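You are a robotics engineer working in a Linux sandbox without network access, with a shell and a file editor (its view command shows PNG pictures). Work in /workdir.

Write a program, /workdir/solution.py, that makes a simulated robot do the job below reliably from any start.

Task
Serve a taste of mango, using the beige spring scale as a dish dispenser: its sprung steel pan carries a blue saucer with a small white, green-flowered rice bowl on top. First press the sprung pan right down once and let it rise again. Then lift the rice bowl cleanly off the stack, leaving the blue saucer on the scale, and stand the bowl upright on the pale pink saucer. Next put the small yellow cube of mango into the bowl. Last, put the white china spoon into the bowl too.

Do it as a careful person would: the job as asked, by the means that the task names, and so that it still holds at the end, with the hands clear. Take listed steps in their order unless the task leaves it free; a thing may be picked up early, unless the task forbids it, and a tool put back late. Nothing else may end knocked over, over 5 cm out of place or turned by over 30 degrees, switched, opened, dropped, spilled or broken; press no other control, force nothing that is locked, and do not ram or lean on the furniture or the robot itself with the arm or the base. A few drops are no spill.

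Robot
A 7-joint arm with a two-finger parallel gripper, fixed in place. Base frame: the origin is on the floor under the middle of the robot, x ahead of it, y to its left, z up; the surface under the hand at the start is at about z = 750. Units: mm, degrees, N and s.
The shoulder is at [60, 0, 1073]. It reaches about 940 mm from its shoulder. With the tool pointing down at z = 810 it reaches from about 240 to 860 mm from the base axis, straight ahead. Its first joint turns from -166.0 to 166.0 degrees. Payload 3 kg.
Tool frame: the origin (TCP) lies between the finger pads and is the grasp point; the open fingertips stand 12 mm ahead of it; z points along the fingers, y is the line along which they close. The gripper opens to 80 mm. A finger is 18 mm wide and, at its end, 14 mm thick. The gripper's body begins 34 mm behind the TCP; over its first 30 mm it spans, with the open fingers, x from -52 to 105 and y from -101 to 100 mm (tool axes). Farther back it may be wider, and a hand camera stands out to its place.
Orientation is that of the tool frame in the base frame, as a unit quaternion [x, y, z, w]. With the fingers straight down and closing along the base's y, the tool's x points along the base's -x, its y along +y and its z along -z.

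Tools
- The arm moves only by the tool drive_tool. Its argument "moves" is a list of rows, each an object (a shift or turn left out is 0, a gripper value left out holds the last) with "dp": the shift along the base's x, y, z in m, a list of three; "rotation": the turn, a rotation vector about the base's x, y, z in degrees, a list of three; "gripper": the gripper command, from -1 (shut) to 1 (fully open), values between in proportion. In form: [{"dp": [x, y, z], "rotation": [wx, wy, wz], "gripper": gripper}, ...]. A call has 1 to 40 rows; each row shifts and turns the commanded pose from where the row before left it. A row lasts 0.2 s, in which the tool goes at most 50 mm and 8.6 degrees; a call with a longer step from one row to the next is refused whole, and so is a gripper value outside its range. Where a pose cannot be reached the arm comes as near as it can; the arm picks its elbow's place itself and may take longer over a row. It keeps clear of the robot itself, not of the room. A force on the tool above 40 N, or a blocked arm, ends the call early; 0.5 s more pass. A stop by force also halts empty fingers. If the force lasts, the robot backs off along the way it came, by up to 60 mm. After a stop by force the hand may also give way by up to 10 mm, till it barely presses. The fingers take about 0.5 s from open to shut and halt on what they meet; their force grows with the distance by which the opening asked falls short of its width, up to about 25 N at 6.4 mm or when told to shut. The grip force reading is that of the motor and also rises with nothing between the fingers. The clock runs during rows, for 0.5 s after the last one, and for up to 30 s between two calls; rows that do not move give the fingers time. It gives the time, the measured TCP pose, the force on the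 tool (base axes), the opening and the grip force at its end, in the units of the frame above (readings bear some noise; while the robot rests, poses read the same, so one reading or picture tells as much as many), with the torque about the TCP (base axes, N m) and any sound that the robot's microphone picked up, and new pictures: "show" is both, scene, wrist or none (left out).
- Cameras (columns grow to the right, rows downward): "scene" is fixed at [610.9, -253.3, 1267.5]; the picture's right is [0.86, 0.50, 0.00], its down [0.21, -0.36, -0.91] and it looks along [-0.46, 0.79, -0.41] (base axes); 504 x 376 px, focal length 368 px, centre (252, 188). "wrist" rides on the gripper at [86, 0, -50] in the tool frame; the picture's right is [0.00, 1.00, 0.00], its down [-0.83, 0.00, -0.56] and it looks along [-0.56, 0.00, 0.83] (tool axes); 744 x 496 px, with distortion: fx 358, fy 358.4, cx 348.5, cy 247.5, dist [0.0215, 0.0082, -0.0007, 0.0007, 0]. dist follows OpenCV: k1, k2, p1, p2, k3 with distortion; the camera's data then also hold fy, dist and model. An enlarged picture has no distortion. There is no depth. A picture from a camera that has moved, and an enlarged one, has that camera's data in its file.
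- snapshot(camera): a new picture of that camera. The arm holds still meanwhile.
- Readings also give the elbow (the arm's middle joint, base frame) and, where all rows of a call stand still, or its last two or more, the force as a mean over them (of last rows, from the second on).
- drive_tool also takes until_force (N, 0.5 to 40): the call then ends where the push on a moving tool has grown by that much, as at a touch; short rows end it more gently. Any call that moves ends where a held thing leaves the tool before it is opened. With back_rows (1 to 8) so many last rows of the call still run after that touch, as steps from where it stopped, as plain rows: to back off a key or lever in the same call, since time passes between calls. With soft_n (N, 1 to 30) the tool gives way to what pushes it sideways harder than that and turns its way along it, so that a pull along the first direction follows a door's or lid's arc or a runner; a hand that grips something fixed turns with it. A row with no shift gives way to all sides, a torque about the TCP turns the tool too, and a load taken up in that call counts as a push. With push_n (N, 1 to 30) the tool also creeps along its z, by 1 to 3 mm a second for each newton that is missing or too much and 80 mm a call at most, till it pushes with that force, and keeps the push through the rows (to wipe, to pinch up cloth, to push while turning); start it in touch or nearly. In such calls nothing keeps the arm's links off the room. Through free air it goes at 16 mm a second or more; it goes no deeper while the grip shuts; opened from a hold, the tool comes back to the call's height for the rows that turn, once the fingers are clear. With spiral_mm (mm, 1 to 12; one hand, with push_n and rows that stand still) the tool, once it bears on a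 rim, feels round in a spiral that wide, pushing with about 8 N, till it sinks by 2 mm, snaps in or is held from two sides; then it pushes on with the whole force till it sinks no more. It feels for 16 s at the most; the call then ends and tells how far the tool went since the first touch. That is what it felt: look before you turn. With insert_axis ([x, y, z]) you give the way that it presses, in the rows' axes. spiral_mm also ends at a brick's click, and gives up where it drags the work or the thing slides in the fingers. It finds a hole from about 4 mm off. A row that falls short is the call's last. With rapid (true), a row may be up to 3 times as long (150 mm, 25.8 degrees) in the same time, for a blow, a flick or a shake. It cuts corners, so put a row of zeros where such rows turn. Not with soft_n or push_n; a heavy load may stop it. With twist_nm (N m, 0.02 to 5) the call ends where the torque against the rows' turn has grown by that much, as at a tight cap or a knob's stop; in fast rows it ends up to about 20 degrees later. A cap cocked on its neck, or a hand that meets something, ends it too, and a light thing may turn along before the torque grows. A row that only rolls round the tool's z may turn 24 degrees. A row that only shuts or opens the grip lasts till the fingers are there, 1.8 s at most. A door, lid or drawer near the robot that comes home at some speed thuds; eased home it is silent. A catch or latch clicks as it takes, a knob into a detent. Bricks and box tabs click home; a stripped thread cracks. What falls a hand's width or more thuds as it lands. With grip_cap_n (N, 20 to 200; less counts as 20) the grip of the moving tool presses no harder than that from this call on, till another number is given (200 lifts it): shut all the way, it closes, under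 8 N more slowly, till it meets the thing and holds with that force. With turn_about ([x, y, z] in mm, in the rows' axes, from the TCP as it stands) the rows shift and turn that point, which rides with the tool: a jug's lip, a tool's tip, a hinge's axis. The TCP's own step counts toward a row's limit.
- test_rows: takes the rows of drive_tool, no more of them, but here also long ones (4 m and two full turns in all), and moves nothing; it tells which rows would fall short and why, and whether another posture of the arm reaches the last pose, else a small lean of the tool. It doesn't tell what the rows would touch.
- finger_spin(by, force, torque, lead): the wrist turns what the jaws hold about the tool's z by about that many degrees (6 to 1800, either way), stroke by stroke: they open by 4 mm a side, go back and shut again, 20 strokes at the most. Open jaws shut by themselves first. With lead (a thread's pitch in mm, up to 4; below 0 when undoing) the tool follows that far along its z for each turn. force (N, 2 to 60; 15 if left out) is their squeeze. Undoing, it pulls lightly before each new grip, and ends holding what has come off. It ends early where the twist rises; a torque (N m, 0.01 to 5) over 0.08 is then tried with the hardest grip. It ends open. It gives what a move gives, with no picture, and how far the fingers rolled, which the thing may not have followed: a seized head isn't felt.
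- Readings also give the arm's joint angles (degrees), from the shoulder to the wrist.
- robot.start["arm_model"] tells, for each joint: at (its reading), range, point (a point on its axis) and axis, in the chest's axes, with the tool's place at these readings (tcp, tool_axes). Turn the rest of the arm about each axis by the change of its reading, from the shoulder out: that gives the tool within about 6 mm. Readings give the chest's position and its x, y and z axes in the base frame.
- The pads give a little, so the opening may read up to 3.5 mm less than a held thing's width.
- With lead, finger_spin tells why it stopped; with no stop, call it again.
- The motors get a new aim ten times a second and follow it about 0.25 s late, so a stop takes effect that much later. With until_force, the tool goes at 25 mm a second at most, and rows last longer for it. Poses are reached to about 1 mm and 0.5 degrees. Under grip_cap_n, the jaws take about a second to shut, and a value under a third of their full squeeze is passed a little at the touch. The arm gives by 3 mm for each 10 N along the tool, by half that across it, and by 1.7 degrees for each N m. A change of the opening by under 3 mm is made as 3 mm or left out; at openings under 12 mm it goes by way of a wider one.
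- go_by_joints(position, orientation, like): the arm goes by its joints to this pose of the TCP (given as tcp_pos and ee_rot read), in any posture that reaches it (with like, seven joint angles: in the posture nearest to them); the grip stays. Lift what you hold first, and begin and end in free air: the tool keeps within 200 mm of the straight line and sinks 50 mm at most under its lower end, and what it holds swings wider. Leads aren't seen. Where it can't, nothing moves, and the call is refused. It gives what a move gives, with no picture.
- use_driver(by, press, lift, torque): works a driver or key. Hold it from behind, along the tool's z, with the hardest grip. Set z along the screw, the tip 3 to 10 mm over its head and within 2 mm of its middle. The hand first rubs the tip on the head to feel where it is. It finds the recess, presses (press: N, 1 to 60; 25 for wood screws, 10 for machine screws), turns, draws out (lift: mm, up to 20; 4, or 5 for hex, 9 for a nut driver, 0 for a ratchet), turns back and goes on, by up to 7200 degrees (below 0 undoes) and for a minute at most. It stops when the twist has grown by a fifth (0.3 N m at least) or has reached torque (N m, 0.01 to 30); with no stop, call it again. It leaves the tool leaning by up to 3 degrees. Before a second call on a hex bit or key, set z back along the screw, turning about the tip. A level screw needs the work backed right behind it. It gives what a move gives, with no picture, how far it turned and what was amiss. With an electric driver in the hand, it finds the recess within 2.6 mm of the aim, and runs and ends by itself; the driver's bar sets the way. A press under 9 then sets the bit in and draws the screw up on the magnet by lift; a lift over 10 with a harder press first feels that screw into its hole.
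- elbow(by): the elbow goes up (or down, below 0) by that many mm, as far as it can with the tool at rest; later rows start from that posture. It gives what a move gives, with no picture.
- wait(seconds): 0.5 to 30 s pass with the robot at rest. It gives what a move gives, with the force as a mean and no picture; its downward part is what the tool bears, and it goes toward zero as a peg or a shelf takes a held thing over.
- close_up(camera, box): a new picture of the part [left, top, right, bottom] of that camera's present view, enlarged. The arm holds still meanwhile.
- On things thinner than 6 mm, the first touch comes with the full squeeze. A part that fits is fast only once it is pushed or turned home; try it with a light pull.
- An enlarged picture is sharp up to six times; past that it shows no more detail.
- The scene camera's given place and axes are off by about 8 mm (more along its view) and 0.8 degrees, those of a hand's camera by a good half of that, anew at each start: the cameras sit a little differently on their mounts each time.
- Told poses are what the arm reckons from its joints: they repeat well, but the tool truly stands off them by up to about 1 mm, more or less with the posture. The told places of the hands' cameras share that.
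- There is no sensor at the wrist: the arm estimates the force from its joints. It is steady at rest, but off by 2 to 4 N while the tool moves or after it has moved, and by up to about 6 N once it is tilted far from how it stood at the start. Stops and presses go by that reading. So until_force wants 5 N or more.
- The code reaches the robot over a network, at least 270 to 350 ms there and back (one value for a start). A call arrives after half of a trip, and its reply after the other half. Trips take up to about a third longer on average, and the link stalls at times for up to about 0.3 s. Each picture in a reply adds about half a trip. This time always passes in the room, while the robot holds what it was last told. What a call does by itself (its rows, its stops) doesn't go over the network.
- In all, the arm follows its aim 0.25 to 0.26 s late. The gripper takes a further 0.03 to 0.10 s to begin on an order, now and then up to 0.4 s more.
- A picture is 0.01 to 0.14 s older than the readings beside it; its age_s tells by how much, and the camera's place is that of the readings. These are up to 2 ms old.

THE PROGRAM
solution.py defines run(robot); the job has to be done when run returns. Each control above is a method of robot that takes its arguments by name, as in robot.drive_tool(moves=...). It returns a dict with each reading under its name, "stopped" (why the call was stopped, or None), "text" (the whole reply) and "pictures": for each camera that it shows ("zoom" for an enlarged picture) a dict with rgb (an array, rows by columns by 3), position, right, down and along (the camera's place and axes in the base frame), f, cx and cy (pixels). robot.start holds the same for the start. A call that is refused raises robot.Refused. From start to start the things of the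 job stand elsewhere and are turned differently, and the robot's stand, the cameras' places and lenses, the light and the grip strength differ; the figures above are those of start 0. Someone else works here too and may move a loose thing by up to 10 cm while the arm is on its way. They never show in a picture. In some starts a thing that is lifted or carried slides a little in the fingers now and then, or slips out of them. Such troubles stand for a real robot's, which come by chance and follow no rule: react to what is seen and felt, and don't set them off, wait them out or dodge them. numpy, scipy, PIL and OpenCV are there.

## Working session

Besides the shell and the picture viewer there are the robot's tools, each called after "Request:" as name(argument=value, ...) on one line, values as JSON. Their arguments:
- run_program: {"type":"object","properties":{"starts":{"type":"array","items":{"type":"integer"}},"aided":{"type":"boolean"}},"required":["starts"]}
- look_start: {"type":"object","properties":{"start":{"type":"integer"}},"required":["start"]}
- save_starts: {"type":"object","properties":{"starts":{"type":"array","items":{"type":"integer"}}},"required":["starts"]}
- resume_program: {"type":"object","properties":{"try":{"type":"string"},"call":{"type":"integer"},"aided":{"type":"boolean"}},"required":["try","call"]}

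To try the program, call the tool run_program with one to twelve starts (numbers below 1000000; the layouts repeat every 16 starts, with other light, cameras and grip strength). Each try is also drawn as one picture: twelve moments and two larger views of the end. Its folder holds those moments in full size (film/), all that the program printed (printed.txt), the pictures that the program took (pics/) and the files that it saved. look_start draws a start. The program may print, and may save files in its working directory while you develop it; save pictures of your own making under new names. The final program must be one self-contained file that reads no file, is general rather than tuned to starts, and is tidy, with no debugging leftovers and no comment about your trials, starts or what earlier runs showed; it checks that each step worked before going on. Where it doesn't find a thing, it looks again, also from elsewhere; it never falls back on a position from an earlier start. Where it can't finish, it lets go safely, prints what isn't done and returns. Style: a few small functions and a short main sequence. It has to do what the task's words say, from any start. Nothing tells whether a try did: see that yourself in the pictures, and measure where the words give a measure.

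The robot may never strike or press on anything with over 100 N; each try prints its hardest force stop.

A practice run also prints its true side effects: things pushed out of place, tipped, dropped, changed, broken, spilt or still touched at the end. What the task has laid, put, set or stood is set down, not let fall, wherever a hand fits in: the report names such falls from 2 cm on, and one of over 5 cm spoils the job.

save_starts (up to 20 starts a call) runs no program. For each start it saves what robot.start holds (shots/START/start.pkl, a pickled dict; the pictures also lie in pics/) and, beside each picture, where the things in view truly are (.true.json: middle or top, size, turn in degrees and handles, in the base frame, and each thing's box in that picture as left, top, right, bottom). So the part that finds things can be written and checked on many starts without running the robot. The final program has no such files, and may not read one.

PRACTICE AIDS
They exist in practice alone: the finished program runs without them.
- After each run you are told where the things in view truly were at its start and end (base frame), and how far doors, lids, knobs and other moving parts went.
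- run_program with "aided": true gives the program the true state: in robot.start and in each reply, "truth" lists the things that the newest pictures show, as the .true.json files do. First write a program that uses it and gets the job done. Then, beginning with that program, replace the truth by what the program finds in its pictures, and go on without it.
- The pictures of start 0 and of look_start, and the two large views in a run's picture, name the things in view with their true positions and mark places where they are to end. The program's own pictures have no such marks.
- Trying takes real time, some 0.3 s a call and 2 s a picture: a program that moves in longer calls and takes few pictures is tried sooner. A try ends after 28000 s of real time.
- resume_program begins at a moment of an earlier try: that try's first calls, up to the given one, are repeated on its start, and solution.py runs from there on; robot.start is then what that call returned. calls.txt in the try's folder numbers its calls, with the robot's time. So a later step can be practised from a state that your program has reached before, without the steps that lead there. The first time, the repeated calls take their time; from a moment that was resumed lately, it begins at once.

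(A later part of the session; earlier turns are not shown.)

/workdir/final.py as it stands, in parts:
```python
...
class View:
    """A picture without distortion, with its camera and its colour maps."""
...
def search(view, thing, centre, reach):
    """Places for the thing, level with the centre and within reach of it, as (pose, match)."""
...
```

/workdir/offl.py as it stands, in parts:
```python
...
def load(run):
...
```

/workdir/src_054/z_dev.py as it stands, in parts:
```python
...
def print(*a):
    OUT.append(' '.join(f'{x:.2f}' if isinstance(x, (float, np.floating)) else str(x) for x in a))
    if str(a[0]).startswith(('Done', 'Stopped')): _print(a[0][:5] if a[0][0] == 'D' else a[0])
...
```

Request:
run_program(starts=[520011,530006,540014,550008,560004,570009,580001,590015,600002,610007,620013,630000])

```text
start 520011: the program ran to its end; ended at 31 s after 21 calls; force stops 0; side effects: none; picture: runs/072_start520011/film.png
truly, at the start (base frame, mm): spring scale pan middle [424.0, 566.0, 951.0], slid to 2.2 (shut 0.0, open 22.0); green-flowered rice bowl middle [424.0, 566.0, 979.0], turned -135.0 degrees; melamine saucer middle [554.0, 238.0, 761.0], turned -44.0 degrees; mango piece middle [121.0, 554.0, 762.0], turned 13.0 degrees; china spoon middle [215.0, 461.0, 757.0], turned 161.0 degrees; melamine saucer middle [424.0, 566.0, 958.0], turned -135.0 degrees
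truly, at the end (base frame, mm): spring scale pan middle [424.0, 566.0, 951.0], slid to 2.2 (shut 0.0, open 22.0); green-flowered rice bowl middle [424.0, 566.0, 979.0], turned -135.0 degrees; melamine saucer middle [554.0, 238.0, 761.0], turned -44.0 degrees; mango piece middle [121.0, 554.0, 762.0], turned 13.0 degrees; china spoon middle [215.0, 461.0, 757.0], turned 161.0 degrees; melamine saucer middle [424.0, 566.0, 958.0], turned -135.0 degrees
truly, parts that move: spring scale pan slides from 0 (shut) to 22 (open) mm: 2.2 at the start, 2.2 to 2.2 on the way, 2.2 at the end
Stopped, as the scale was not found. Not done: look over the table; press the pan down and let it rise; stand the bowl on the pink saucer, leaving the blue one; put the mango into the bowl; put the spoon into the bowl.

start 530006: the program ran to its end; ended at 295 s after 145 calls; force stops 1, the hardest at 40 N; side effects: none; picture: runs/072_start530006/film.png
truly, at the start (base frame, mm): spring scale pan middle [424.0, 566.0, 951.0], slid to 2.2 (shut 0.0, open 22.0); green-flowered rice bowl middle [424.0, 566.0, 979.0], turned -135.0 degrees; melamine saucer middle [439.0, 196.0, 761.0], turned 161.0 degrees; mango piece middle [288.0, 582.0, 762.0], turned 54.0 degrees; china spoon middle [263.0, 373.0, 757.0], turned -8.0 degrees; melamine saucer middle [424.0, 566.0, 958.0], turned -135.0 degrees
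truly, at the end (base frame, mm): spring scale pan middle [424.0, 566.0, 952.0], slid to 0.6 (shut 0.0, open 22.0); green-flowered rice bowl middle [437.0, 195.0, 782.0], turned -132.0 degrees; melamine saucer middle [439.0, 196.0, 761.0], turned 161.0 degrees; mango piece middle [433.0, 193.0, 770.0], turned 20.0 degrees; china spoon middle [420.0, 201.0, 803.0], turned -12.0 degrees; melamine saucer middle [424.0, 566.0, 960.0], turned -136.0 degrees; spring scale needle middle [376.0, 609.0, 857.0], turned to 10.0 degrees (shut 0.0, open 360.0); spring scale middle [424.0, 566.0, 833.0], turned -136.0 degrees
truly, parts that move: spring scale pan slides from 0 (shut) to 22 (open) mm: 2.2 at the start, 0.6 to 22 on the way, 0.6 at the end; spring scale needle turns from 0 (shut) to 360 (open) degrees: 35.2 at the start, 10 to 356.4 on the way, 10 at the end; salad spinner crank turns from 0 (shut) to 360 (open) degrees: 0 at the start, 0 to 0 on the way, 0 at the end
Done: the bowl stands on the pink saucer with the mango and the spoon in it.

start 540014: the program ran to its end; ended at 298 s after 147 calls; force stops 1, the hardest at 40 N; side effects: none; picture: runs/072_start540014/film.png
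truly, at the start (base frame, mm): spring scale pan middle [424.0, 636.0, 951.0], slid to 2.2 (shut 0.0, open 22.0); green-flowered rice bowl middle [424.0, 636.0, 979.0], turned -135.0 degrees; melamine saucer middle [518.0, 230.0, 761.0], turned 99.0 degrees; mango piece middle [515.0, 434.0, 762.0], turned 37.0 degrees; china spoon middle [182.0, 634.0, 757.0], turned -3.0 degrees; melamine saucer middle [424.0, 636.0, 958.0], turned -135.0 degrees
truly, at the end (base frame, mm): spring scale pan middle [424.0, 637.0, 952.0], slid to 0.6 (shut 0.0, open 22.0); green-flowered rice bowl middle [517.0, 233.0, 782.0], turned -131.0 degrees; melamine saucer middle [518.0, 230.0, 761.0], turned 99.0 degrees; mango piece middle [515.0, 234.0, 770.0], turned 37.0 degrees; china spoon middle [496.0, 232.0, 804.0], turned 0.0 degrees; melamine saucer middle [424.0, 637.0, 960.0], turned -135.0 degrees
truly, parts that move: spring scale pan slides from 0 (shut) to 22 (open) mm: 2.2 at the start, 0.6 to 22 on the way, 0.6 at the end; spring scale needle turns from 0 (shut) to 360 (open) degrees: 35.2 at the start, 10 to 356.4 on the way, 10 at the end; salad spinner crank turns from 0 (shut) to 360 (open) degrees: 0 at the start, 0 to 0 on the way, 0 at the end
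Done: the bowl stands on the pink saucer with the mango and the spoon in it.

start 550008: the program ran to its end; ended at 220 s after 115 calls; force stops 0; side effects: none; picture: runs/072_start550008/film.png
truly, at the start (base frame, mm): spring scale pan middle [354.0, 636.0, 951.0], slid to 2.2 (shut 0.0, open 22.0); green-flowered rice bowl middle [354.0, 636.0, 979.0], turned -135.0 degrees; melamine saucer middle [472.0, 314.0, 761.0], turned -53.0 degrees; mango piece middle [307.0, 451.0, 762.0], turned -30.0 degrees; china spoon middle [38.0, 734.0, 757.0], turned -115.0 degrees; melamine saucer middle [354.0, 636.0, 958.0], turned -135.0 degrees
truly, at the end (base frame, mm): spring scale pan middle [354.0, 637.0, 952.0], slid to 0.6 (shut 0.0, open 22.0); green-flowered rice bowl middle [473.0, 314.0, 782.0], turned -135.0 degrees; melamine saucer middle [472.0, 314.0, 761.0], turned -53.0 degrees; mango piece middle [475.0, 319.0, 770.0], turned -23.0 degrees; china spoon middle [480.0, 330.0, 801.0], turned -103.0 degrees; melamine saucer middle [354.0, 637.0, 960.0], turned -135.0 degrees; spring scale middle [354.0, 637.0, 833.0], turned -135.0 degrees
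truly, parts that move: spring scale pan slides from 0 (shut) to 22 (open) mm: 2.2 at the start, 0.6 to 22 on the way, 0.6 at the end; spring scale needle turns from 0 (shut) to 360 (open) degrees: 35.2 at the start, 35.2 to 35.2 on the way, 35.2 at the end; salad spinner crank turns from 0 (shut) to 360 (open) degrees: 0 at the start, 0 to 0 on the way, 0 at the end
Done: the bowl stands on the pink saucer with the mango and the spoon in it.

start 560004: the program ran to its end; ended at 294 s after 140 calls; force stops 0; side effects: none; picture: runs/072_start560004/film.png
truly, at the start (base frame, mm): spring scale pan middle [354.0, 566.0, 951.0], slid to 2.2 (shut 0.0, open 22.0); green-flowered rice bowl middle [354.0, 566.0, 979.0], turned -135.0 degrees; melamine saucer middle [441.0, 181.0, 761.0], turned -11.0 degrees; mango piece middle [59.0, 583.0, 762.0], turned -74.0 degrees; china spoon middle [163.0, 682.0, 757.0], turned 179.0 degrees; melamine saucer middle [354.0, 566.0, 958.0], turned -135.0 degrees
truly, at the end (base frame, mm): spring scale pan middle [354.0, 566.0, 952.0], slid to 0.6 (shut 0.0, open 22.0); green-flowered rice bowl middle [443.0, 180.0, 782.0], turned -134.0 degrees; melamine saucer middle [441.0, 181.0, 761.0], turned -11.0 degrees; mango piece middle [441.0, 180.0, 770.0], turned -72.0 degrees; china spoon middle [459.0, 177.0, 802.0], turned -176.0 degrees; melamine saucer middle [354.0, 566.0, 960.0], turned -135.0 degrees; spring scale middle [354.0, 566.0, 833.0], turned -135.0 degrees
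truly, parts that move: spring scale pan slides from 0 (shut) to 22 (open) mm: 2.2 at the start, 0.6 to 22 on the way, 0.6 at the end; spring scale needle turns from 0 (shut) to 360 (open) degrees: 35.2 at the start, 35.2 to 35.2 on the way, 35.2 at the end; salad spinner crank turns from 0 (shut) to 360 (open) degrees: 0 at the start, 0 to 0 on the way, 0 at the end; salad spinner lid turns from 0 (shut) to 100 (open) degrees: -0 at the start, -0 to -0 on the way, -0 at the end
Done: the bowl stands on the pink saucer with the mango and the spoon in it.

start 570009: the program ran to its end; ended at 302 s after 156 calls; force stops 0; side effects: none; picture: runs/072_start570009/film.png
truly, at the start (base frame, mm): spring scale pan middle [424.0, 636.0, 951.0], slid to 2.2 (shut 0.0, open 22.0); green-flowered rice bowl middle [424.0, 636.0, 979.0], turned -135.0 degrees; melamine saucer middle [458.0, 233.0, 761.0], turned 48.0 degrees; mango piece middle [241.0, 459.0, 762.0], turned 62.0 degrees; china spoon middle [234.0, 723.0, 757.0], turned 120.0 degrees; melamine saucer middle [424.0, 636.0, 958.0], turned -135.0 degrees
truly, at the end (base frame, mm): spring scale pan middle [424.0, 637.0, 952.0], slid to 0.6 (shut 0.0, open 22.0); green-flowered rice bowl middle [459.0, 235.0, 782.0], turned -126.0 degrees; melamine saucer middle [458.0, 234.0, 761.0], turned 47.0 degrees; mango piece middle [458.0, 233.0, 770.0], turned 60.0 degrees; china spoon middle [467.0, 220.0, 802.0], turned 123.0 degrees; melamine saucer middle [424.0, 637.0, 960.0], turned -135.0 degrees
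truly, parts that move: spring scale pan slides from 0 (shut) to 22 (open) mm: 2.2 at the start, 0.6 to 22 on the way, 0.6 at the end; spring scale needle turns from 0 (shut) to 360 (open) degrees: 35.2 at the start, 35.2 to 35.2 on the way, 35.2 at the end; salad spinner crank turns from 0 (shut) to 360 (open) degrees: 0 at the start, 0 to 0 on the way, 0 at the end
Done: the bowl stands on the pink saucer with the mango and the spoon in it.

start 580001: the program ran to its end; ended at 320 s after 173 calls; force stops 0; side effects: phin was pushed out of place; heap plate heaps2 was pushed out of place; picture: runs/072_start580001/film.png
truly, at the start (base frame, mm): spring scale pan middle [424.0, 636.0, 951.0], slid to 2.2 (shut 0.0, open 22.0); green-flowered rice bowl middle [424.0, 636.0, 979.0], turned -135.0 degrees; melamine saucer middle [505.0, 317.0, 761.0], turned 32.0 degrees; mango piece middle [308.0, 485.0, 762.0], turned 139.0 degrees; china spoon middle [189.0, 739.0, 757.0], turned -28.0 degrees; melamine saucer middle [424.0, 636.0, 958.0], turned -135.0 degrees
truly, at the end (base frame, mm): spring scale pan middle [424.0, 636.0, 952.0], slid to 0.6 (shut 0.0, open 22.0); green-flowered rice bowl middle [885.0, 143.0, 782.0], turned -168.0 degrees; melamine saucer middle [869.0, 151.0, 761.0], turned 12.0 degrees; mango piece middle [880.0, 144.0, 770.0], turned 111.0 degrees; china spoon middle [130.0, 770.0, 757.0], turned -30.0 degrees; melamine saucer middle [424.0, 637.0, 960.0], turned -135.0 degrees
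truly, parts that move: spring scale pan slides from 0 (shut) to 22 (open) mm: 2.2 at the start, 0.6 to 22 on the way, 0.6 at the end; spring scale needle turns from 0 (shut) to 360 (open) degrees: 35.2 at the start, 10 to 356.4 on the way, 10 at the end; salad spinner crank turns from 0 (shut) to 360 (open) degrees: 0 at the start, 0 to 0 on the way, 0 at the end
Stopped, as the hand found no clear way to the bowl. Not done: put the spoon into the bowl.

start 590015: the program ran to its end; ended at 240 s after 119 calls; force stops 0; side effects: none; picture: runs/072_start590015/film.png
truly, at the start (base frame, mm): spring scale pan middle [424.0, 566.0, 951.0], slid to 2.2 (shut 0.0, open 22.0); green-flowered rice bowl middle [424.0, 566.0, 979.0], turned -135.0 degrees; melamine saucer middle [607.0, 135.0, 761.0], turned 40.0 degrees; mango piece middle [348.0, 429.0, 762.0], turned -23.0 degrees; china spoon middle [182.0, 622.0, 757.0], turned 63.0 degrees; melamine saucer middle [424.0, 566.0, 958.0], turned -135.0 degrees
truly, at the end (base frame, mm): spring scale pan middle [424.0, 566.0, 952.0], slid to 0.6 (shut 0.0, open 22.0); green-flowered rice bowl middle [606.0, 134.0, 782.0], turned -132.0 degrees; melamine saucer middle [607.0, 135.0, 761.0], turned 39.0 degrees; mango piece middle [604.0, 129.0, 770.0], turned -17.0 degrees; china spoon middle [591.0, 121.0, 801.0], turned 57.0 degrees; melamine saucer middle [424.0, 566.0, 960.0], turned -135.0 degrees; spring scale middle [424.0, 566.0, 833.0], turned -135.0 degrees
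truly, parts that move: spring scale pan slides from 0 (shut) to 22 (open) mm: 2.2 at the start, 0.6 to 22 on the way, 0.6 at the end; spring scale needle turns from 0 (shut) to 360 (open) degrees: 35.2 at the start, 10 to 35.2 on the way, 10 at the end; salad spinner crank turns from 0 (shut) to 360 (open) degrees: 0 at the start, 0 to 0 on the way, 0 at the end
Done: the bowl stands on the pink saucer with the mango and the spoon in it.

start 600002: the program ran to its end; ended at 280 s after 140 calls; force stops 0; side effects: none; picture: runs/072_start600002/film.png
truly, at the start (base frame, mm): spring scale pan middle [318.0, 601.0, 951.0], slid to 2.2 (shut 0.0, open 22.0); green-flowered rice bowl middle [318.0, 601.0, 979.0], turned -135.0 degrees; melamine saucer middle [252.0, 309.0, 761.0], turned 69.0 degrees; mango piece middle [173.0, 651.0, 762.0], turned 54.0 degrees; china spoon middle [28.0, 529.0, 757.0], turned -9.0 degrees; melamine saucer middle [318.0, 601.0, 958.0], turned -135.0 degrees
truly, at the end (base frame, mm): spring scale pan middle [318.0, 601.0, 952.0], slid to 0.6 (shut 0.0, open 22.0); green-flowered rice bowl middle [254.0, 309.0, 782.0], turned -132.0 degrees; melamine saucer middle [252.0, 309.0, 761.0], turned 69.0 degrees; mango piece middle [248.0, 311.0, 771.0], turned 65.0 degrees; china spoon middle [236.0, 309.0, 801.0], turned -17.0 degrees; melamine saucer middle [318.0, 601.0, 960.0], turned -135.0 degrees; spring scale middle [318.0, 601.0, 833.0], turned -135.0 degrees
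truly, parts that move: spring scale pan slides from 0 (shut) to 22 (open) mm: 2.2 at the start, 0.6 to 22 on the way, 0.6 at the end; spring scale needle turns from 0 (shut) to 360 (open) degrees: 35.2 at the start, 10 to 35.2 on the way, 10 at the end; salad spinner crank turns from 0 (shut) to 360 (open) degrees: 0 at the start, 0 to 0 on the way, 0 at the end
Done: the bowl stands on the pink saucer with the mango and the spoon in it.

start 610007: the program ran to its end; ended at 284 s after 140 calls; force stops 0; side effects: none; picture: runs/072_start610007/film.png
truly, at the start (base frame, mm): spring scale pan middle [389.0, 672.0, 951.0], slid to 2.2 (shut 0.0, open 22.0); green-flowered rice bowl middle [389.0, 672.0, 979.0], turned -135.0 degrees; melamine saucer middle [487.0, 298.0, 761.0], turned 89.0 degrees; mango piece middle [142.0, 713.0, 762.0], turned 6.0 degrees; china spoon middle [53.0, 675.0, 757.0], turned -76.0 degrees; melamine saucer middle [389.0, 672.0, 958.0], turned -135.0 degrees
truly, at the end (base frame, mm): spring scale pan middle [389.0, 672.0, 952.0], slid to 0.6 (shut 0.0, open 22.0); green-flowered rice bowl middle [488.0, 297.0, 782.0], turned -135.0 degrees; melamine saucer middle [487.0, 298.0, 761.0], turned 89.0 degrees; mango piece middle [488.0, 300.0, 770.0], turned 14.0 degrees; china spoon middle [487.0, 315.0, 802.0], turned -73.0 degrees; melamine saucer middle [389.0, 672.0, 960.0], turned -135.0 degrees
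truly, parts that move: spring scale pan slides from 0 (shut) to 22 (open) mm: 2.2 at the start, 0.6 to 22 on the way, 0.6 at the end; spring scale needle turns from 0 (shut) to 360 (open) degrees: 35.2 at the start, 35.2 to 35.2 on the way, 35.2 at the end; salad spinner crank turns from 0 (shut) to 360 (open) degrees: 0 at the start, 0 to 0 on the way, 0 at the end; salad spinner lid turns from 0 (shut) to 100 (open) degrees: -0 at the start, -0 to -0 on the way, -0 at the end
Done: the bowl stands on the pink saucer with the mango and the spoon in it.

start 620013: the program ran to its end; ended at 320 s after 167 calls; force stops 0; side effects: none; picture: runs/072_start620013/film.png
truly, at the start (base frame, mm): spring scale pan middle [389.0, 601.0, 951.0], slid to 2.2 (shut 0.0, open 22.0); green-flowered rice bowl middle [389.0, 601.0, 979.0], turned -135.0 degrees; melamine saucer middle [488.0, 202.0, 761.0], turned 156.0 degrees; mango piece middle [290.0, 337.0, 762.0], turned -138.0 degrees; china spoon middle [126.0, 701.0, 757.0], turned 142.0 degrees; melamine saucer middle [389.0, 601.0, 958.0], turned -135.0 degrees
truly, at the end (base frame, mm): spring scale pan middle [389.0, 601.0, 952.0], slid to 0.6 (shut 0.0, open 22.0); green-flowered rice bowl middle [488.0, 203.0, 782.0], turned -132.0 degrees; melamine saucer middle [488.0, 202.0, 761.0], turned 156.0 degrees; mango piece middle [490.0, 199.0, 770.0], turned -139.0 degrees; china spoon middle [506.0, 197.0, 801.0], turned 146.0 degrees; melamine saucer middle [389.0, 601.0, 960.0], turned -135.0 degrees; spring scale middle [389.0, 601.0, 833.0], turned -135.0 degrees
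truly, parts that move: spring scale pan slides from 0 (shut) to 22 (open) mm: 2.2 at the start, 0.6 to 22 on the way, 0.6 at the end; spring scale needle turns from 0 (shut) to 360 (open) degrees: 35.2 at the start, 35.2 to 35.2 on the way, 35.2 at the end; salad spinner crank turns from 0 (shut) to 360 (open) degrees: 0 at the start, 0 to 0 on the way, 0 at the end; salad spinner lid turns from 0 (shut) to 100 (open) degrees: -0 at the start, -0 to -0 on the way, -0 at the end
Done: the bowl stands on the pink saucer with the mango and the spoon in it.

start 630000: the program ran to its end; ended at 294 s after 151 calls; force stops 0; side effects: none; picture: runs/072_start630000/film.png
truly, at the start (base frame, mm): spring scale pan middle [354.0, 636.0, 951.0], slid to 2.2 (shut 0.0, open 22.0); green-flowered rice bowl middle [354.0, 636.0, 979.0], turned -135.0 degrees; melamine saucer middle [379.0, 283.0, 761.0], turned 93.0 degrees; mango piece middle [199.0, 541.0, 762.0], turned -156.0 degrees; china spoon middle [11.0, 733.0, 757.0], turned -138.0 degrees; melamine saucer middle [354.0, 636.0, 958.0], turned -135.0 degrees
truly, at the end (base frame, mm): spring scale pan middle [354.0, 636.0, 952.0], slid to 0.6 (shut 0.0, open 22.0); green-flowered rice bowl middle [380.0, 281.0, 782.0], turned -133.0 degrees; melamine saucer middle [380.0, 283.0, 761.0], turned 93.0 degrees; mango piece middle [380.0, 279.0, 770.0], turned -151.0 degrees; china spoon middle [392.0, 296.0, 803.0], turned -144.0 degrees; melamine saucer middle [354.0, 637.0, 960.0], turned -135.0 degrees; spring scale middle [354.0, 636.0, 833.0], turned -135.0 degrees
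truly, parts that move: spring scale pan slides from 0 (shut) to 22 (open) mm: 2.2 at the start, 0.6 to 22 on the way, 0.6 at the end; spring scale needle turns from 0 (shut) to 360 (open) degrees: 35.2 at the start, 35.2 to 35.2 on the way, 35.2 at the end; salad spinner crank turns from 0 (shut) to 360 (open) degrees: 0 at the start, 0 to 0 on the way, 0 at the end
Done: the bowl stands on the pink saucer with the mango and the spoon in it.
```

View /workdir/runs/072_start580001/film.png

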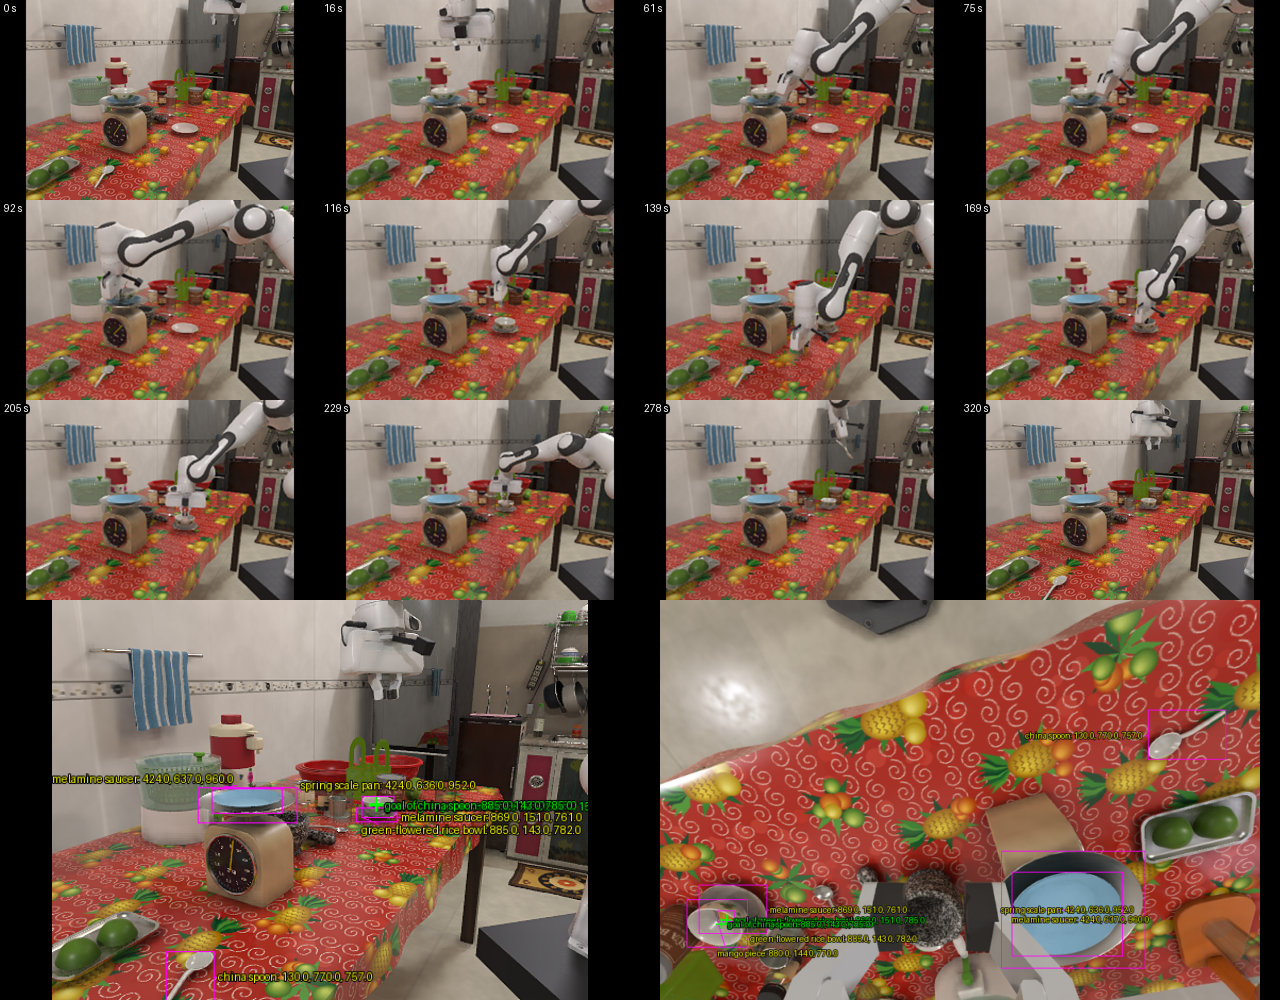

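View /workdir/runs/072_start520011/film.png

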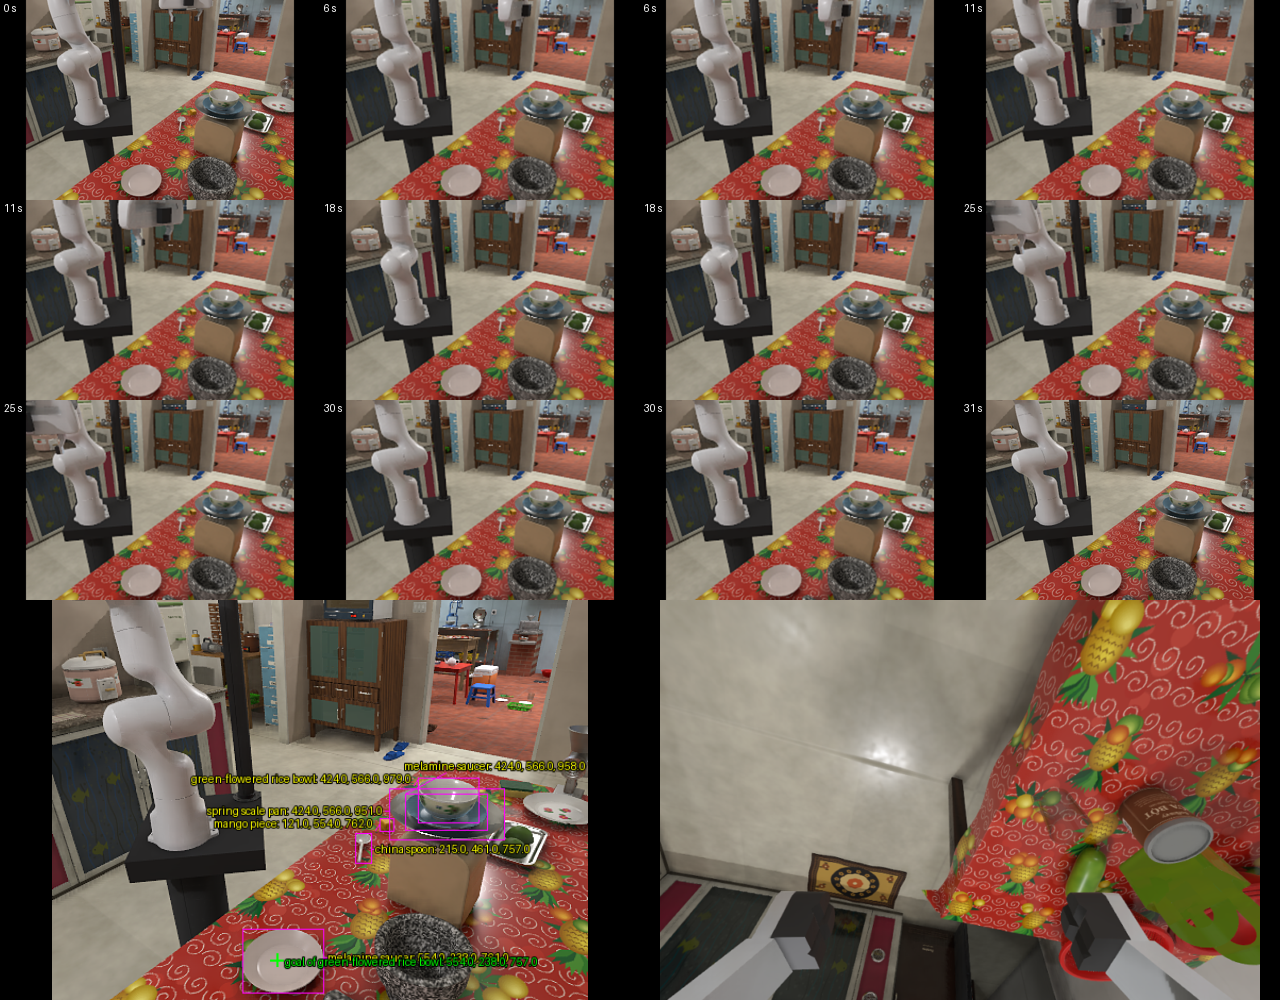

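```bash
cd /workdir; cp solution.py final_072.py; cp -r src src_072; awk '{printf "%s %s %s | ", $1,$2,substr($4,1,5)} END{print ""}' runs/072_start580001/calls.txt; ls runs/072_start580001/pics/*.png runs/072_start580001/film | xargs -n1 basename | tr '\n' ' '; echo; cat runs/072_start520011/calls.txt | tr '\n' '|'; ls runs/072_start520011/pics/*.png | xargs -n1 basename | tr '\n' ' '
```

```text
1 0.2 test_ | 2 1.9 test_ | 3 4.7 drive | 4 5.1 snaps | 5 8.6 drive | 6 8.9 snaps | 7 11.3 drive | 8 11.7 snaps | 9 16.1 drive | 10 16.4 snaps | 11 20.1 drive | 12 20.4 snaps | 13 21.7 elbow | 14 53.6 drive | 15 54.0 test_ | 16 56.6 drive | 17 57.0 snaps | 18 61.2 drive | 19 64.0 drive | 20 65.7 drive | 21 67.1 drive | 22 68.5 drive | 23 70.0 drive | 24 71.5 drive | 25 74.7 drive | 26 76.2 drive | 27 76.6 test_ | 28 77.6 drive | 29 77.9 snaps | 30 79.9 drive | 31 80.3 test_ | 32 80.7 test_ | 33 82.9 drive | 34 83.3 snaps | 35 84.9 test_ | 36 86.0 drive | 37 90.0 drive | 38 91.7 drive | 39 92.9 drive | 40 95.5 drive | 41 95.9 test_ | 42 96.3 test_ | 43 102.2 drive | 44 102.5 snaps | 45 103.9 test_ | 46 105.0 drive | 47 107.2 drive | 48 109.9 drive | 49 111.7 drive | 50 114.1 drive | 51 114.5 test_ | 52 114.9 test_ | 53 116.5 drive | 54 116.9 snaps | 55 117.9 test_ | 56 120.8 drive | 57 121.2 snaps | 58 123.2 drive | 59 123.8 test_ | 60 124.2 test_ | 61 126.8 drive | 62 127.2 snaps | 63 129.3 test_ | 64 130.3 drive | 65 134.2 drive | 66 136.7 drive | 67 138.7 drive | 68 141.2 drive | 69 143.4 drive | 70 145.9 drive | 71 148.3 drive | 72 150.6 drive | 73 151.8 drive | 74 154.5 drive | 75 154.9 test_ | 76 155.3 test_ | 77 160.0 drive | 78 160.4 snaps | 79 161.3 test_ | 80 162.4 drive | 81 165.2 drive | 82 167.7 drive | 83 169.4 drive | 84 171.9 drive | 85 172.3 test_ | 86 172.7 test_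 | 87 174.0 drive | 88 174.3 snaps | 89 176.6 drive | 90 177.0 test_ | 91 177.4 test_ | 92 184.1 drive | 93 184.4 snaps | 94 186.1 test_ | 95 187.2 drive | 96 191.3 drive | 97 192.9 drive | 98 194.0 drive | 99 196.6 drive | 100 197.1 test_ | 101 197.6 test_ | 102 205.0 drive | 103 205.3 snaps | 104 206.9 test_ | 105 207.2 test_ | 106 208.8 drive | 107 209.1 snaps | 108 210.6 test_ | 109 210.9 test_ | 110 212.4 drive | 111 212.8 snaps | 112 214.3 test_ | 113 214.7 test_ | 114 216.2 drive | 115 216.5 snaps | 116 217.8 test_ | 117 218.2 test_ | 118 219.7 drive | 119 220.1 snaps | 120 221.5 test_ | 121 221.9 test_ | 122 223.4 drive | 123 223.7 snaps | 124 225.1 test_ | 125 225.5 test_ | 126 226.9 drive | 127 227.3 snaps | 128 228.9 test_ | 129 229.3 test_ | 130 231.5 drive | 131 231.9 snaps | 132 233.4 test_ | 133 238.1 drive | 134 238.5 snaps | 135 239.0 test_ | 136 242.1 drive | 137 242.4 snaps | 138 243.0 test_ | 139 247.2 drive | 140 247.5 snaps | 141 248.1 test_ | 142 251.5 drive | 143 251.9 snaps | 144 253.2 elbow | 145 264.1 test_ | 146 266.4 drive | 147 266.7 snaps | 148 267.3 test_ | 149 268.9 drive | 150 269.2 snaps | 151 269.9 test_ | 152 271.5 drive | 153 271.8 snaps | 154 272.4 test_ | 155 278.1 drive | 156 278.4 snaps | 157 278.9 test_ | 158 282.0 drive | 159 282.3 snaps | 160 282.9 test_ | 161 287.1 drive | 162 287.4 snaps | 163 288.0 test_ | 164 291.4 drive | 165 291.8 snaps | 166 293.1 elbow | 167 304.9 test_ | 168 309.2 drive | 169 311.4 drive | 170 313.0 drive | 171 315.5 drive | 172 315.8 test_ | 173 320.2 drive | 
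000_scene.png 000_wrist.png 004_wrist.png 007_wrist.png 010_wrist.png 012_wrist.png 015_wrist.png 022_wrist.png 037_wrist.png 043_wrist.png 056_wrist.png 068_wrist.png 071_wrist.png 077_wrist.png 097_wrist.png 108_wrist.png 114_wrist.png 126_wrist.png 130_wrist.png 134_wrist.png 139_wrist.png 143_wrist.png 147_wrist.png 151_wrist.png 156_wrist.png 159_wrist.png 163_wrist.png 166_wrist.png 169_wrist.png 174_wrist.png 177_wrist.png 180_wrist.png 184_wrist.png 187_wrist.png 190_wrist.png 193_wrist.png film: 00_0s.png 01_16s.png 02_61s.png 03_75s.png 04_92s.png 05_116s.png 06_139s.png 07_169s.png 08_205s.png 09_229s.png 10_278s.png 11_320s.png 
1 0.2 s test_rows|2 2.0 s test_rows|3 4.5 s drive_tool|4 4.8 s snapshot|5 6.0 s test_rows|6 7.4 s drive_tool|7 7.7 s snapshot|8 8.8 s test_rows|9 11.3 s drive_tool|10 11.7 s snapshot|11 13.0 s test_rows|12 17.6 s drive_tool|13 17.9 s snapshot|14 19.1 s test_rows|15 24.9 s drive_tool|16 25.2 s snapshot|17 26.4 s test_rows|18 26.7 s snapshot|19 27.8 s test_rows|20 30.2 s drive_tool|21 30.6 s snapshot|000_scene.png 000_wrist.png 004_wrist.png 008_wrist.png 012_wrist.png 016_wrist.png 020_wrist.png 022_wrist.png 026_wrist.png 
```

```bash
cd /workdir && python3 -c "
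import cv2,glob,numpy as np
d='runs/072_start580001/pics/'
ims=[cv2.resize(cv2.imread(d+f'{n:03d}_wrist.png'),None,fx=.66,fy=.66,interpolation=cv2.INTER_AREA) for n in (114,126,130,134,139,143,147,151,156)]
cv2.imwrite('v/a.png',np.vstack([np.hstack(ims[i:i+3]) for i in (0,3,6)]))
d='runs/072_start520011/pics/'
ims=[cv2.imread(d+f'{n:03d}_wrist.png') for n in (0,4,8,16)]
cv2.imwrite('v/b.png',np.vstack([np.hstack(ims[i:i+2]) for i in (0,2)]))
"; cat runs/072_start580001/pics/126_wrist.json | head -c 900
```

```text
{"position": [565.8, 288.6, 891.6], "right": [-0.4068, -0.9135, 0.0049], "down": [-0.6535, 0.2948, 0.6972], "along": [-0.6384, 0.2804, -0.7169], "f": 358.0, "cx": 348.5, "cy": 247.5, "fy": 358.4, "dist": [0.0215, 0.0082, -0.0007, 0.0007, 0], "model": "radial", "age_s": 0.074}
```

View /workdir/v/a.png

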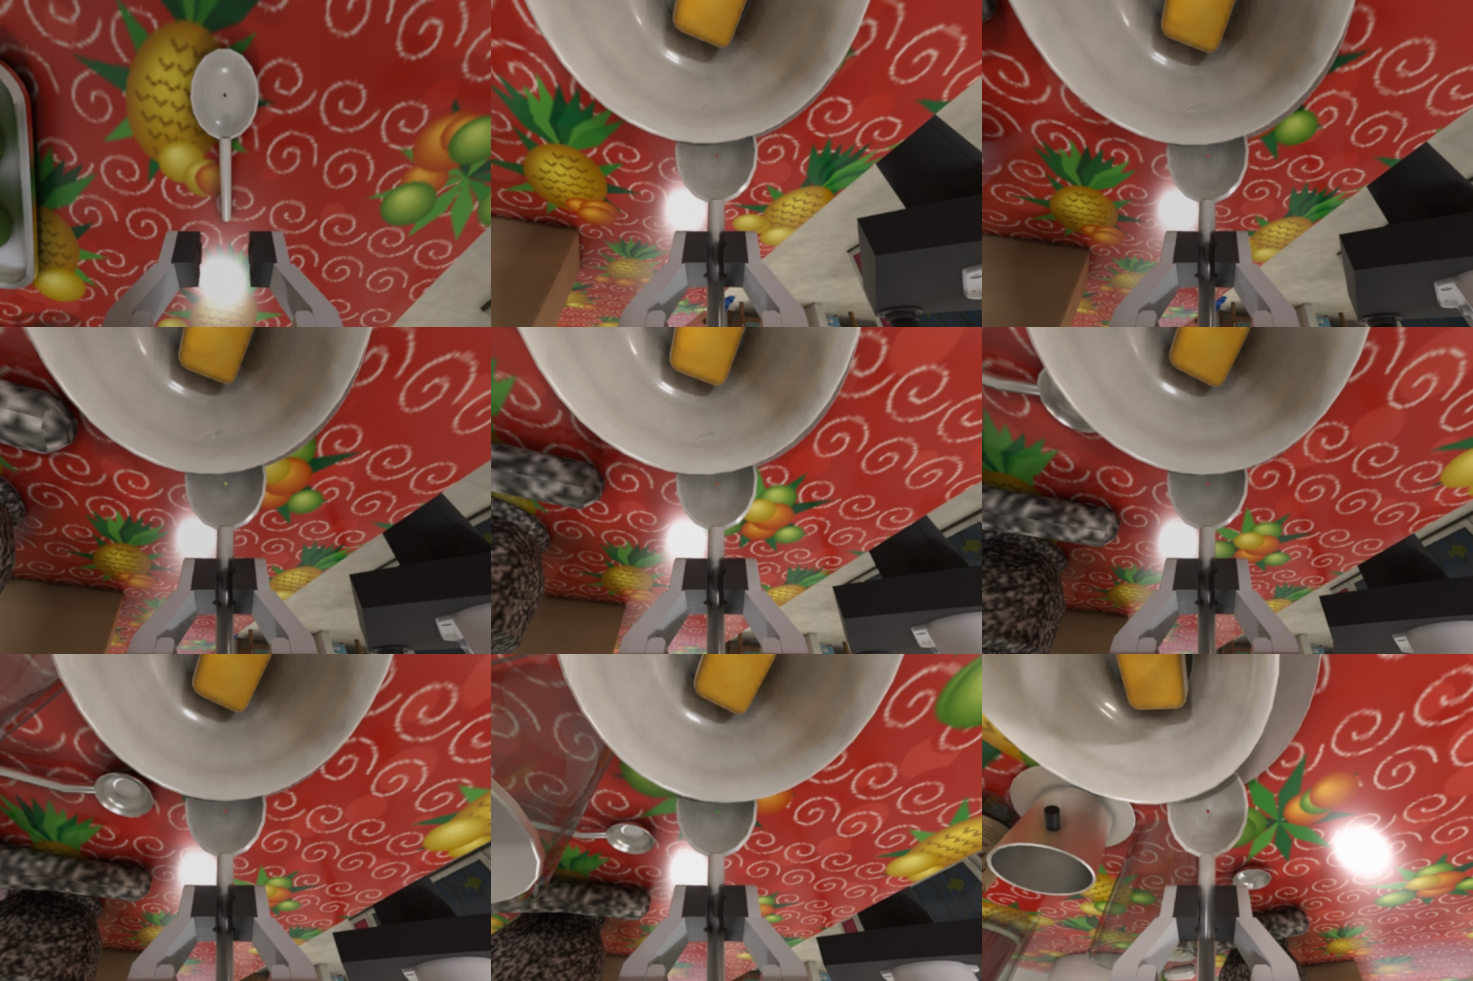

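View /workdir/v/b.png

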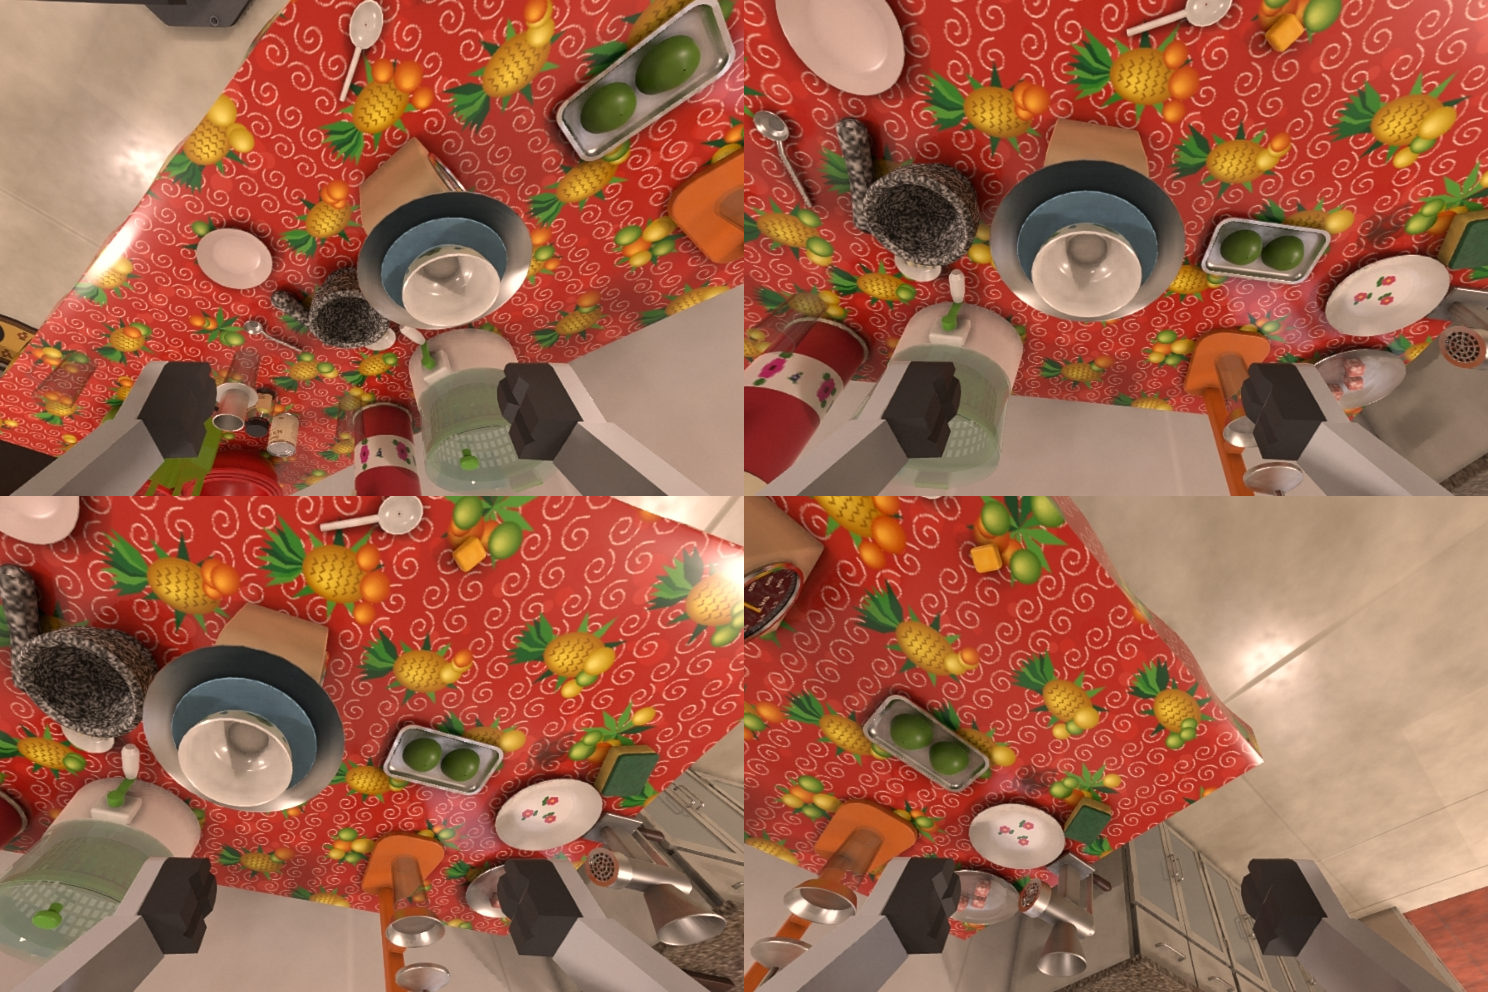

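```bash
cd /workdir && cat > wb0.py <<'EOF'
import glob, json, cv2, numpy as np, re
import final as S
np.set_printoptions(precision=2, suppress=True, linewidth=200)
def pic(f):
    j = json.load(open(f[:-4] + '.json')); p = {k: (np.array(v) if isinstance(v, list) else v) for k, v in j.items()}
    p['rgb'] = cv2.imread(f)[..., ::-1].copy(); return p
def runs():
    seen = {}
    for d in sorted(glob.glob('runs/0[2-9]*_start*')):
        s = int(d.split('start')[1]); fs = sorted(glob.glob(d + '/pics/*_wrist.png'))
        if len(fs) >= 7 and open(d + '/calls.txt').readline().startswith('1 '): seen[s] = fs
    return seen
if __name__ == '__main__':
    R = runs(); print(len(R))
    rows = []
    ims = []
    for s, fs in R.items():
        p = pic(fs[0]); ims.append(p['rgb'])
        rows.append((s, p['cx'], p['cy'], p['f']))
    a = np.array(ims, np.float32)
    cv2.imwrite('v/a.png', np.vstack([np.median(a, 0), np.clip(a.std(0) * 4, 0, 255)])[..., ::-1])
    print(np.array(rows)[:, 1:].min(0), np.array(rows)[:, 1:].max(0))
EOF
python3 wb0.py; echo; for f in runs/0[3-6]*/printed.txt; do grep -HoE "(slid|SLIP) [a-z0-9]*" $f; done | sed 's/runs.//; s/.printed.txt//' | awk -F: '{a[$1]=a[$1]", "$2} END{for(k in a) print k a[k]}' | sort | cut -c1-110 | head -70
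```

```text
70
[348.5 247.5 358. ] [348.5 247.5 358. ]

050_start152043, SLIP z779, SLIP z910
050_start53002, SLIP z910
050_start75004, SLIP z910, SLIP z852
060_start13, SLIP z789, SLIP z787, SLIP z786, SLIP z784, SLIP z783, SLIP z784, SLIP z788, SLIP z779, SLIP z778
062_start320009, SLIP z839[ WARN:0@4.962] global loadsave.cpp:1063 imwrite_ Unsupported depth image for selected encoder is fallbacked to CV_8U.
```

View /workdir/v/a.png

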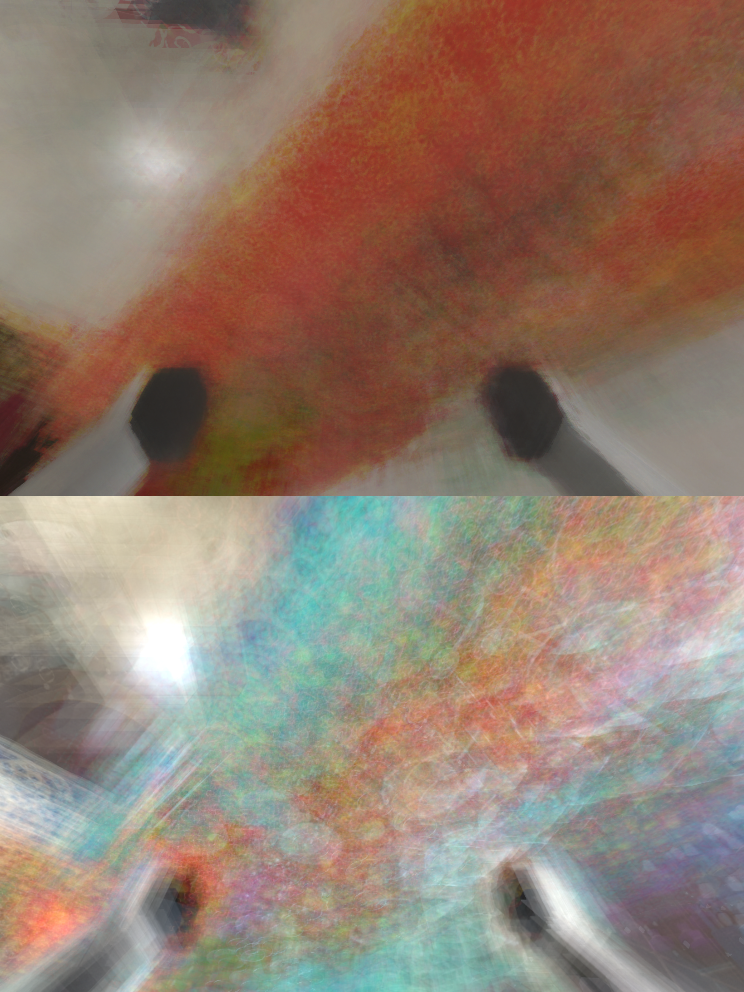

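```bash
cd /workdir && cat > wb1.py <<'EOF'
from wb0 import *
import pickle
R = runs()
out = []
for s, fs in R.items():
    cols = []
    for f in fs[:6]:
        rgb = pic(f)['rgb'].astype(float)
        l = np.median(rgb[460:485, 70:110].reshape(-1, 3), 0); r = np.median(rgb[460:485, 590:620].reshape(-1, 3), 0)
        cols.append([l[0] / l[1], l[2] / l[1], r[0] / r[1], r[2] / r[1], l[1], r[1]])
    cols = np.array(cols)
    v = S.View(pic(fs[1]))
    res = S.search(v, S.STACK, S.TABLE * S.UP * 1.0, 950)
    sc = res[0][1] if res else 0
    out.append((s, cols, sc))
out.sort(key=lambda o: o[2])
for s, cols, sc in out[:14] + out[-5:]: print(s, round(float(sc), 2), cols[0], 'med', np.median(cols, 0)[:4], 'sd', cols.std(0)[:4])
a = np.array([np.median(c, 0) for _, c, _ in out]); print(np.percentile(a, [0, 5, 50, 95, 100], axis=0))
EOF
python3 wb1.py
cat > exp_press.py <<'EOF'


def run(robot):
    print(robot.start["text"][:400])
    robot.snapshot(camera="wrist")
    for i in range(3):
        r = robot.drive_tool(moves=[{"dp": [0.005, -0.012, 0.008]}] * 5)
        print(r["tcp_pos"], r["finger_gap"], r["gripper_force"])
        robot.snapshot(camera="wrist")
EOF
cat final.py exp_press.py > solution.py
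```

```text
520011 0.0 [ 1.2   0.87  1.2   0.88 94.   89.  ] med [1.18 0.88 1.17 0.9 ] sd [0.03 0.03 0.03 0.02]
7006 0.11 [  0.89   1.08   0.92   0.98 141.    99.  ] med [1.74 1.02 0.91 1.  ] sd [0.56 0.23 0.37 0.04]
8007 0.26 [ 1.04  0.98  1.06  0.96 50.   51.  ] med [1.02 0.99 1.03 1.  ] sd [0.01 0.01 0.01 0.01]
560004 0.28 [  0.99   0.98   0.99   1.   120.   119.  ] med [0.99 1.01 0.97 1.03] sd [0.01 0.03 0.01 0.03]
290007 0.28 [ 0.98  0.98  0.99  0.93 90.   71.  ] med [0.97 0.97 0.98 0.97] sd [0.01 0.02 0.01 0.02]
130025 0.28 [  0.98   1.04   1.05   0.99 110.    79.  ] med [0.95 1.08 1.03 1.06] sd [0.01 0.02 0.02 0.04]
580001 0.29 [  1.07   0.94   1.02   0.97  89.   141.  ] med [1.05 0.94 1.03 0.97] sd [0.03 0.03 0.01 0.01]
330002 0.29 [  1.02   1.05   1.01   1.03 129.   179.  ] med [1.03 1.02 1.01 1.04] sd [0.02 0.03 0.01 0.02]
440009 0.29 [  1.06   0.99   1.1    0.94 110.    73.  ] med [1.09 0.97 1.07 0.98] sd [0.02 0.03 0.02 0.02]
310012 0.29 [ 1.08  0.92  1.06  0.94 95.   67.  ] med [1.05 0.99 1.07 0.98] sd [0.02 0.03 0.02 0.03]
50 0.3 [  1.05   0.94   1.04   0.95 113.    94.  ] med [1.04 0.96 1.02 0.99] sd [0.02 0.03 0.01 0.02]
280005 0.3 [  0.99   0.92   0.98   0.93 127.   119.  ] med [0.99 0.93 0.98 0.95] sd [0.02 0.02 0.01 0.02]
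108007 0.31 [ 1.    0.99  0.99  1.   86.   74.  ] med [0.98 1.02 0.96 1.04] sd [0.02 0.02 0.01 0.02]
260001 0.31 [  1.02   0.97   1.01   0.97 120.   158.  ] med [1.01 0.98 1.01 0.98] sd [0.02 0.02 0.01 0.01]
75004 0.46 [  0.99   0.98   0.97   1.03 104.   117.  ] med [0.99 1.   0.97 1.03] sd [0.02 0.03 0.01 0.02]
119016 0.46 [  0.99   0.99   0.99   0.96 144.   101.  ] med [0.99 0.97 0.97 0.99] sd [0.02 0.02 0.01 0.03]
510005 0.46 [  1.05   0.99   1.03   0.99 128.   105.  ] med [1.03 1.01 1.02 1.02] sd [0.03 0.02 0.01 0.02]
600002 0.47 [  0.98   0.94   0.97   0.95 108.   100.  ] med [0.98 0.97 0.96 0.99] sd [0.03 0.03 0.01 0.03]
350005 0.48 [  0.97   1.03   0.98   1.03 153.   203.  ] med [0.98 1.03 0.98 1.04] sd [0.02 0.02 0.01 0.01]
[[  0.95   0.88   0.91   0.9   54.    52.5 ]
 [  0.97   0.93   0.96   0.95  94.85  94.  ]
 [  1.01   0.98   1.     0.99 128.25 128.25]
 [  1.06   1.02   1.06   1.04 173.25 168.45]
 [  1.74   1.08   1.17   1.06 184.5  222.  ]]
```

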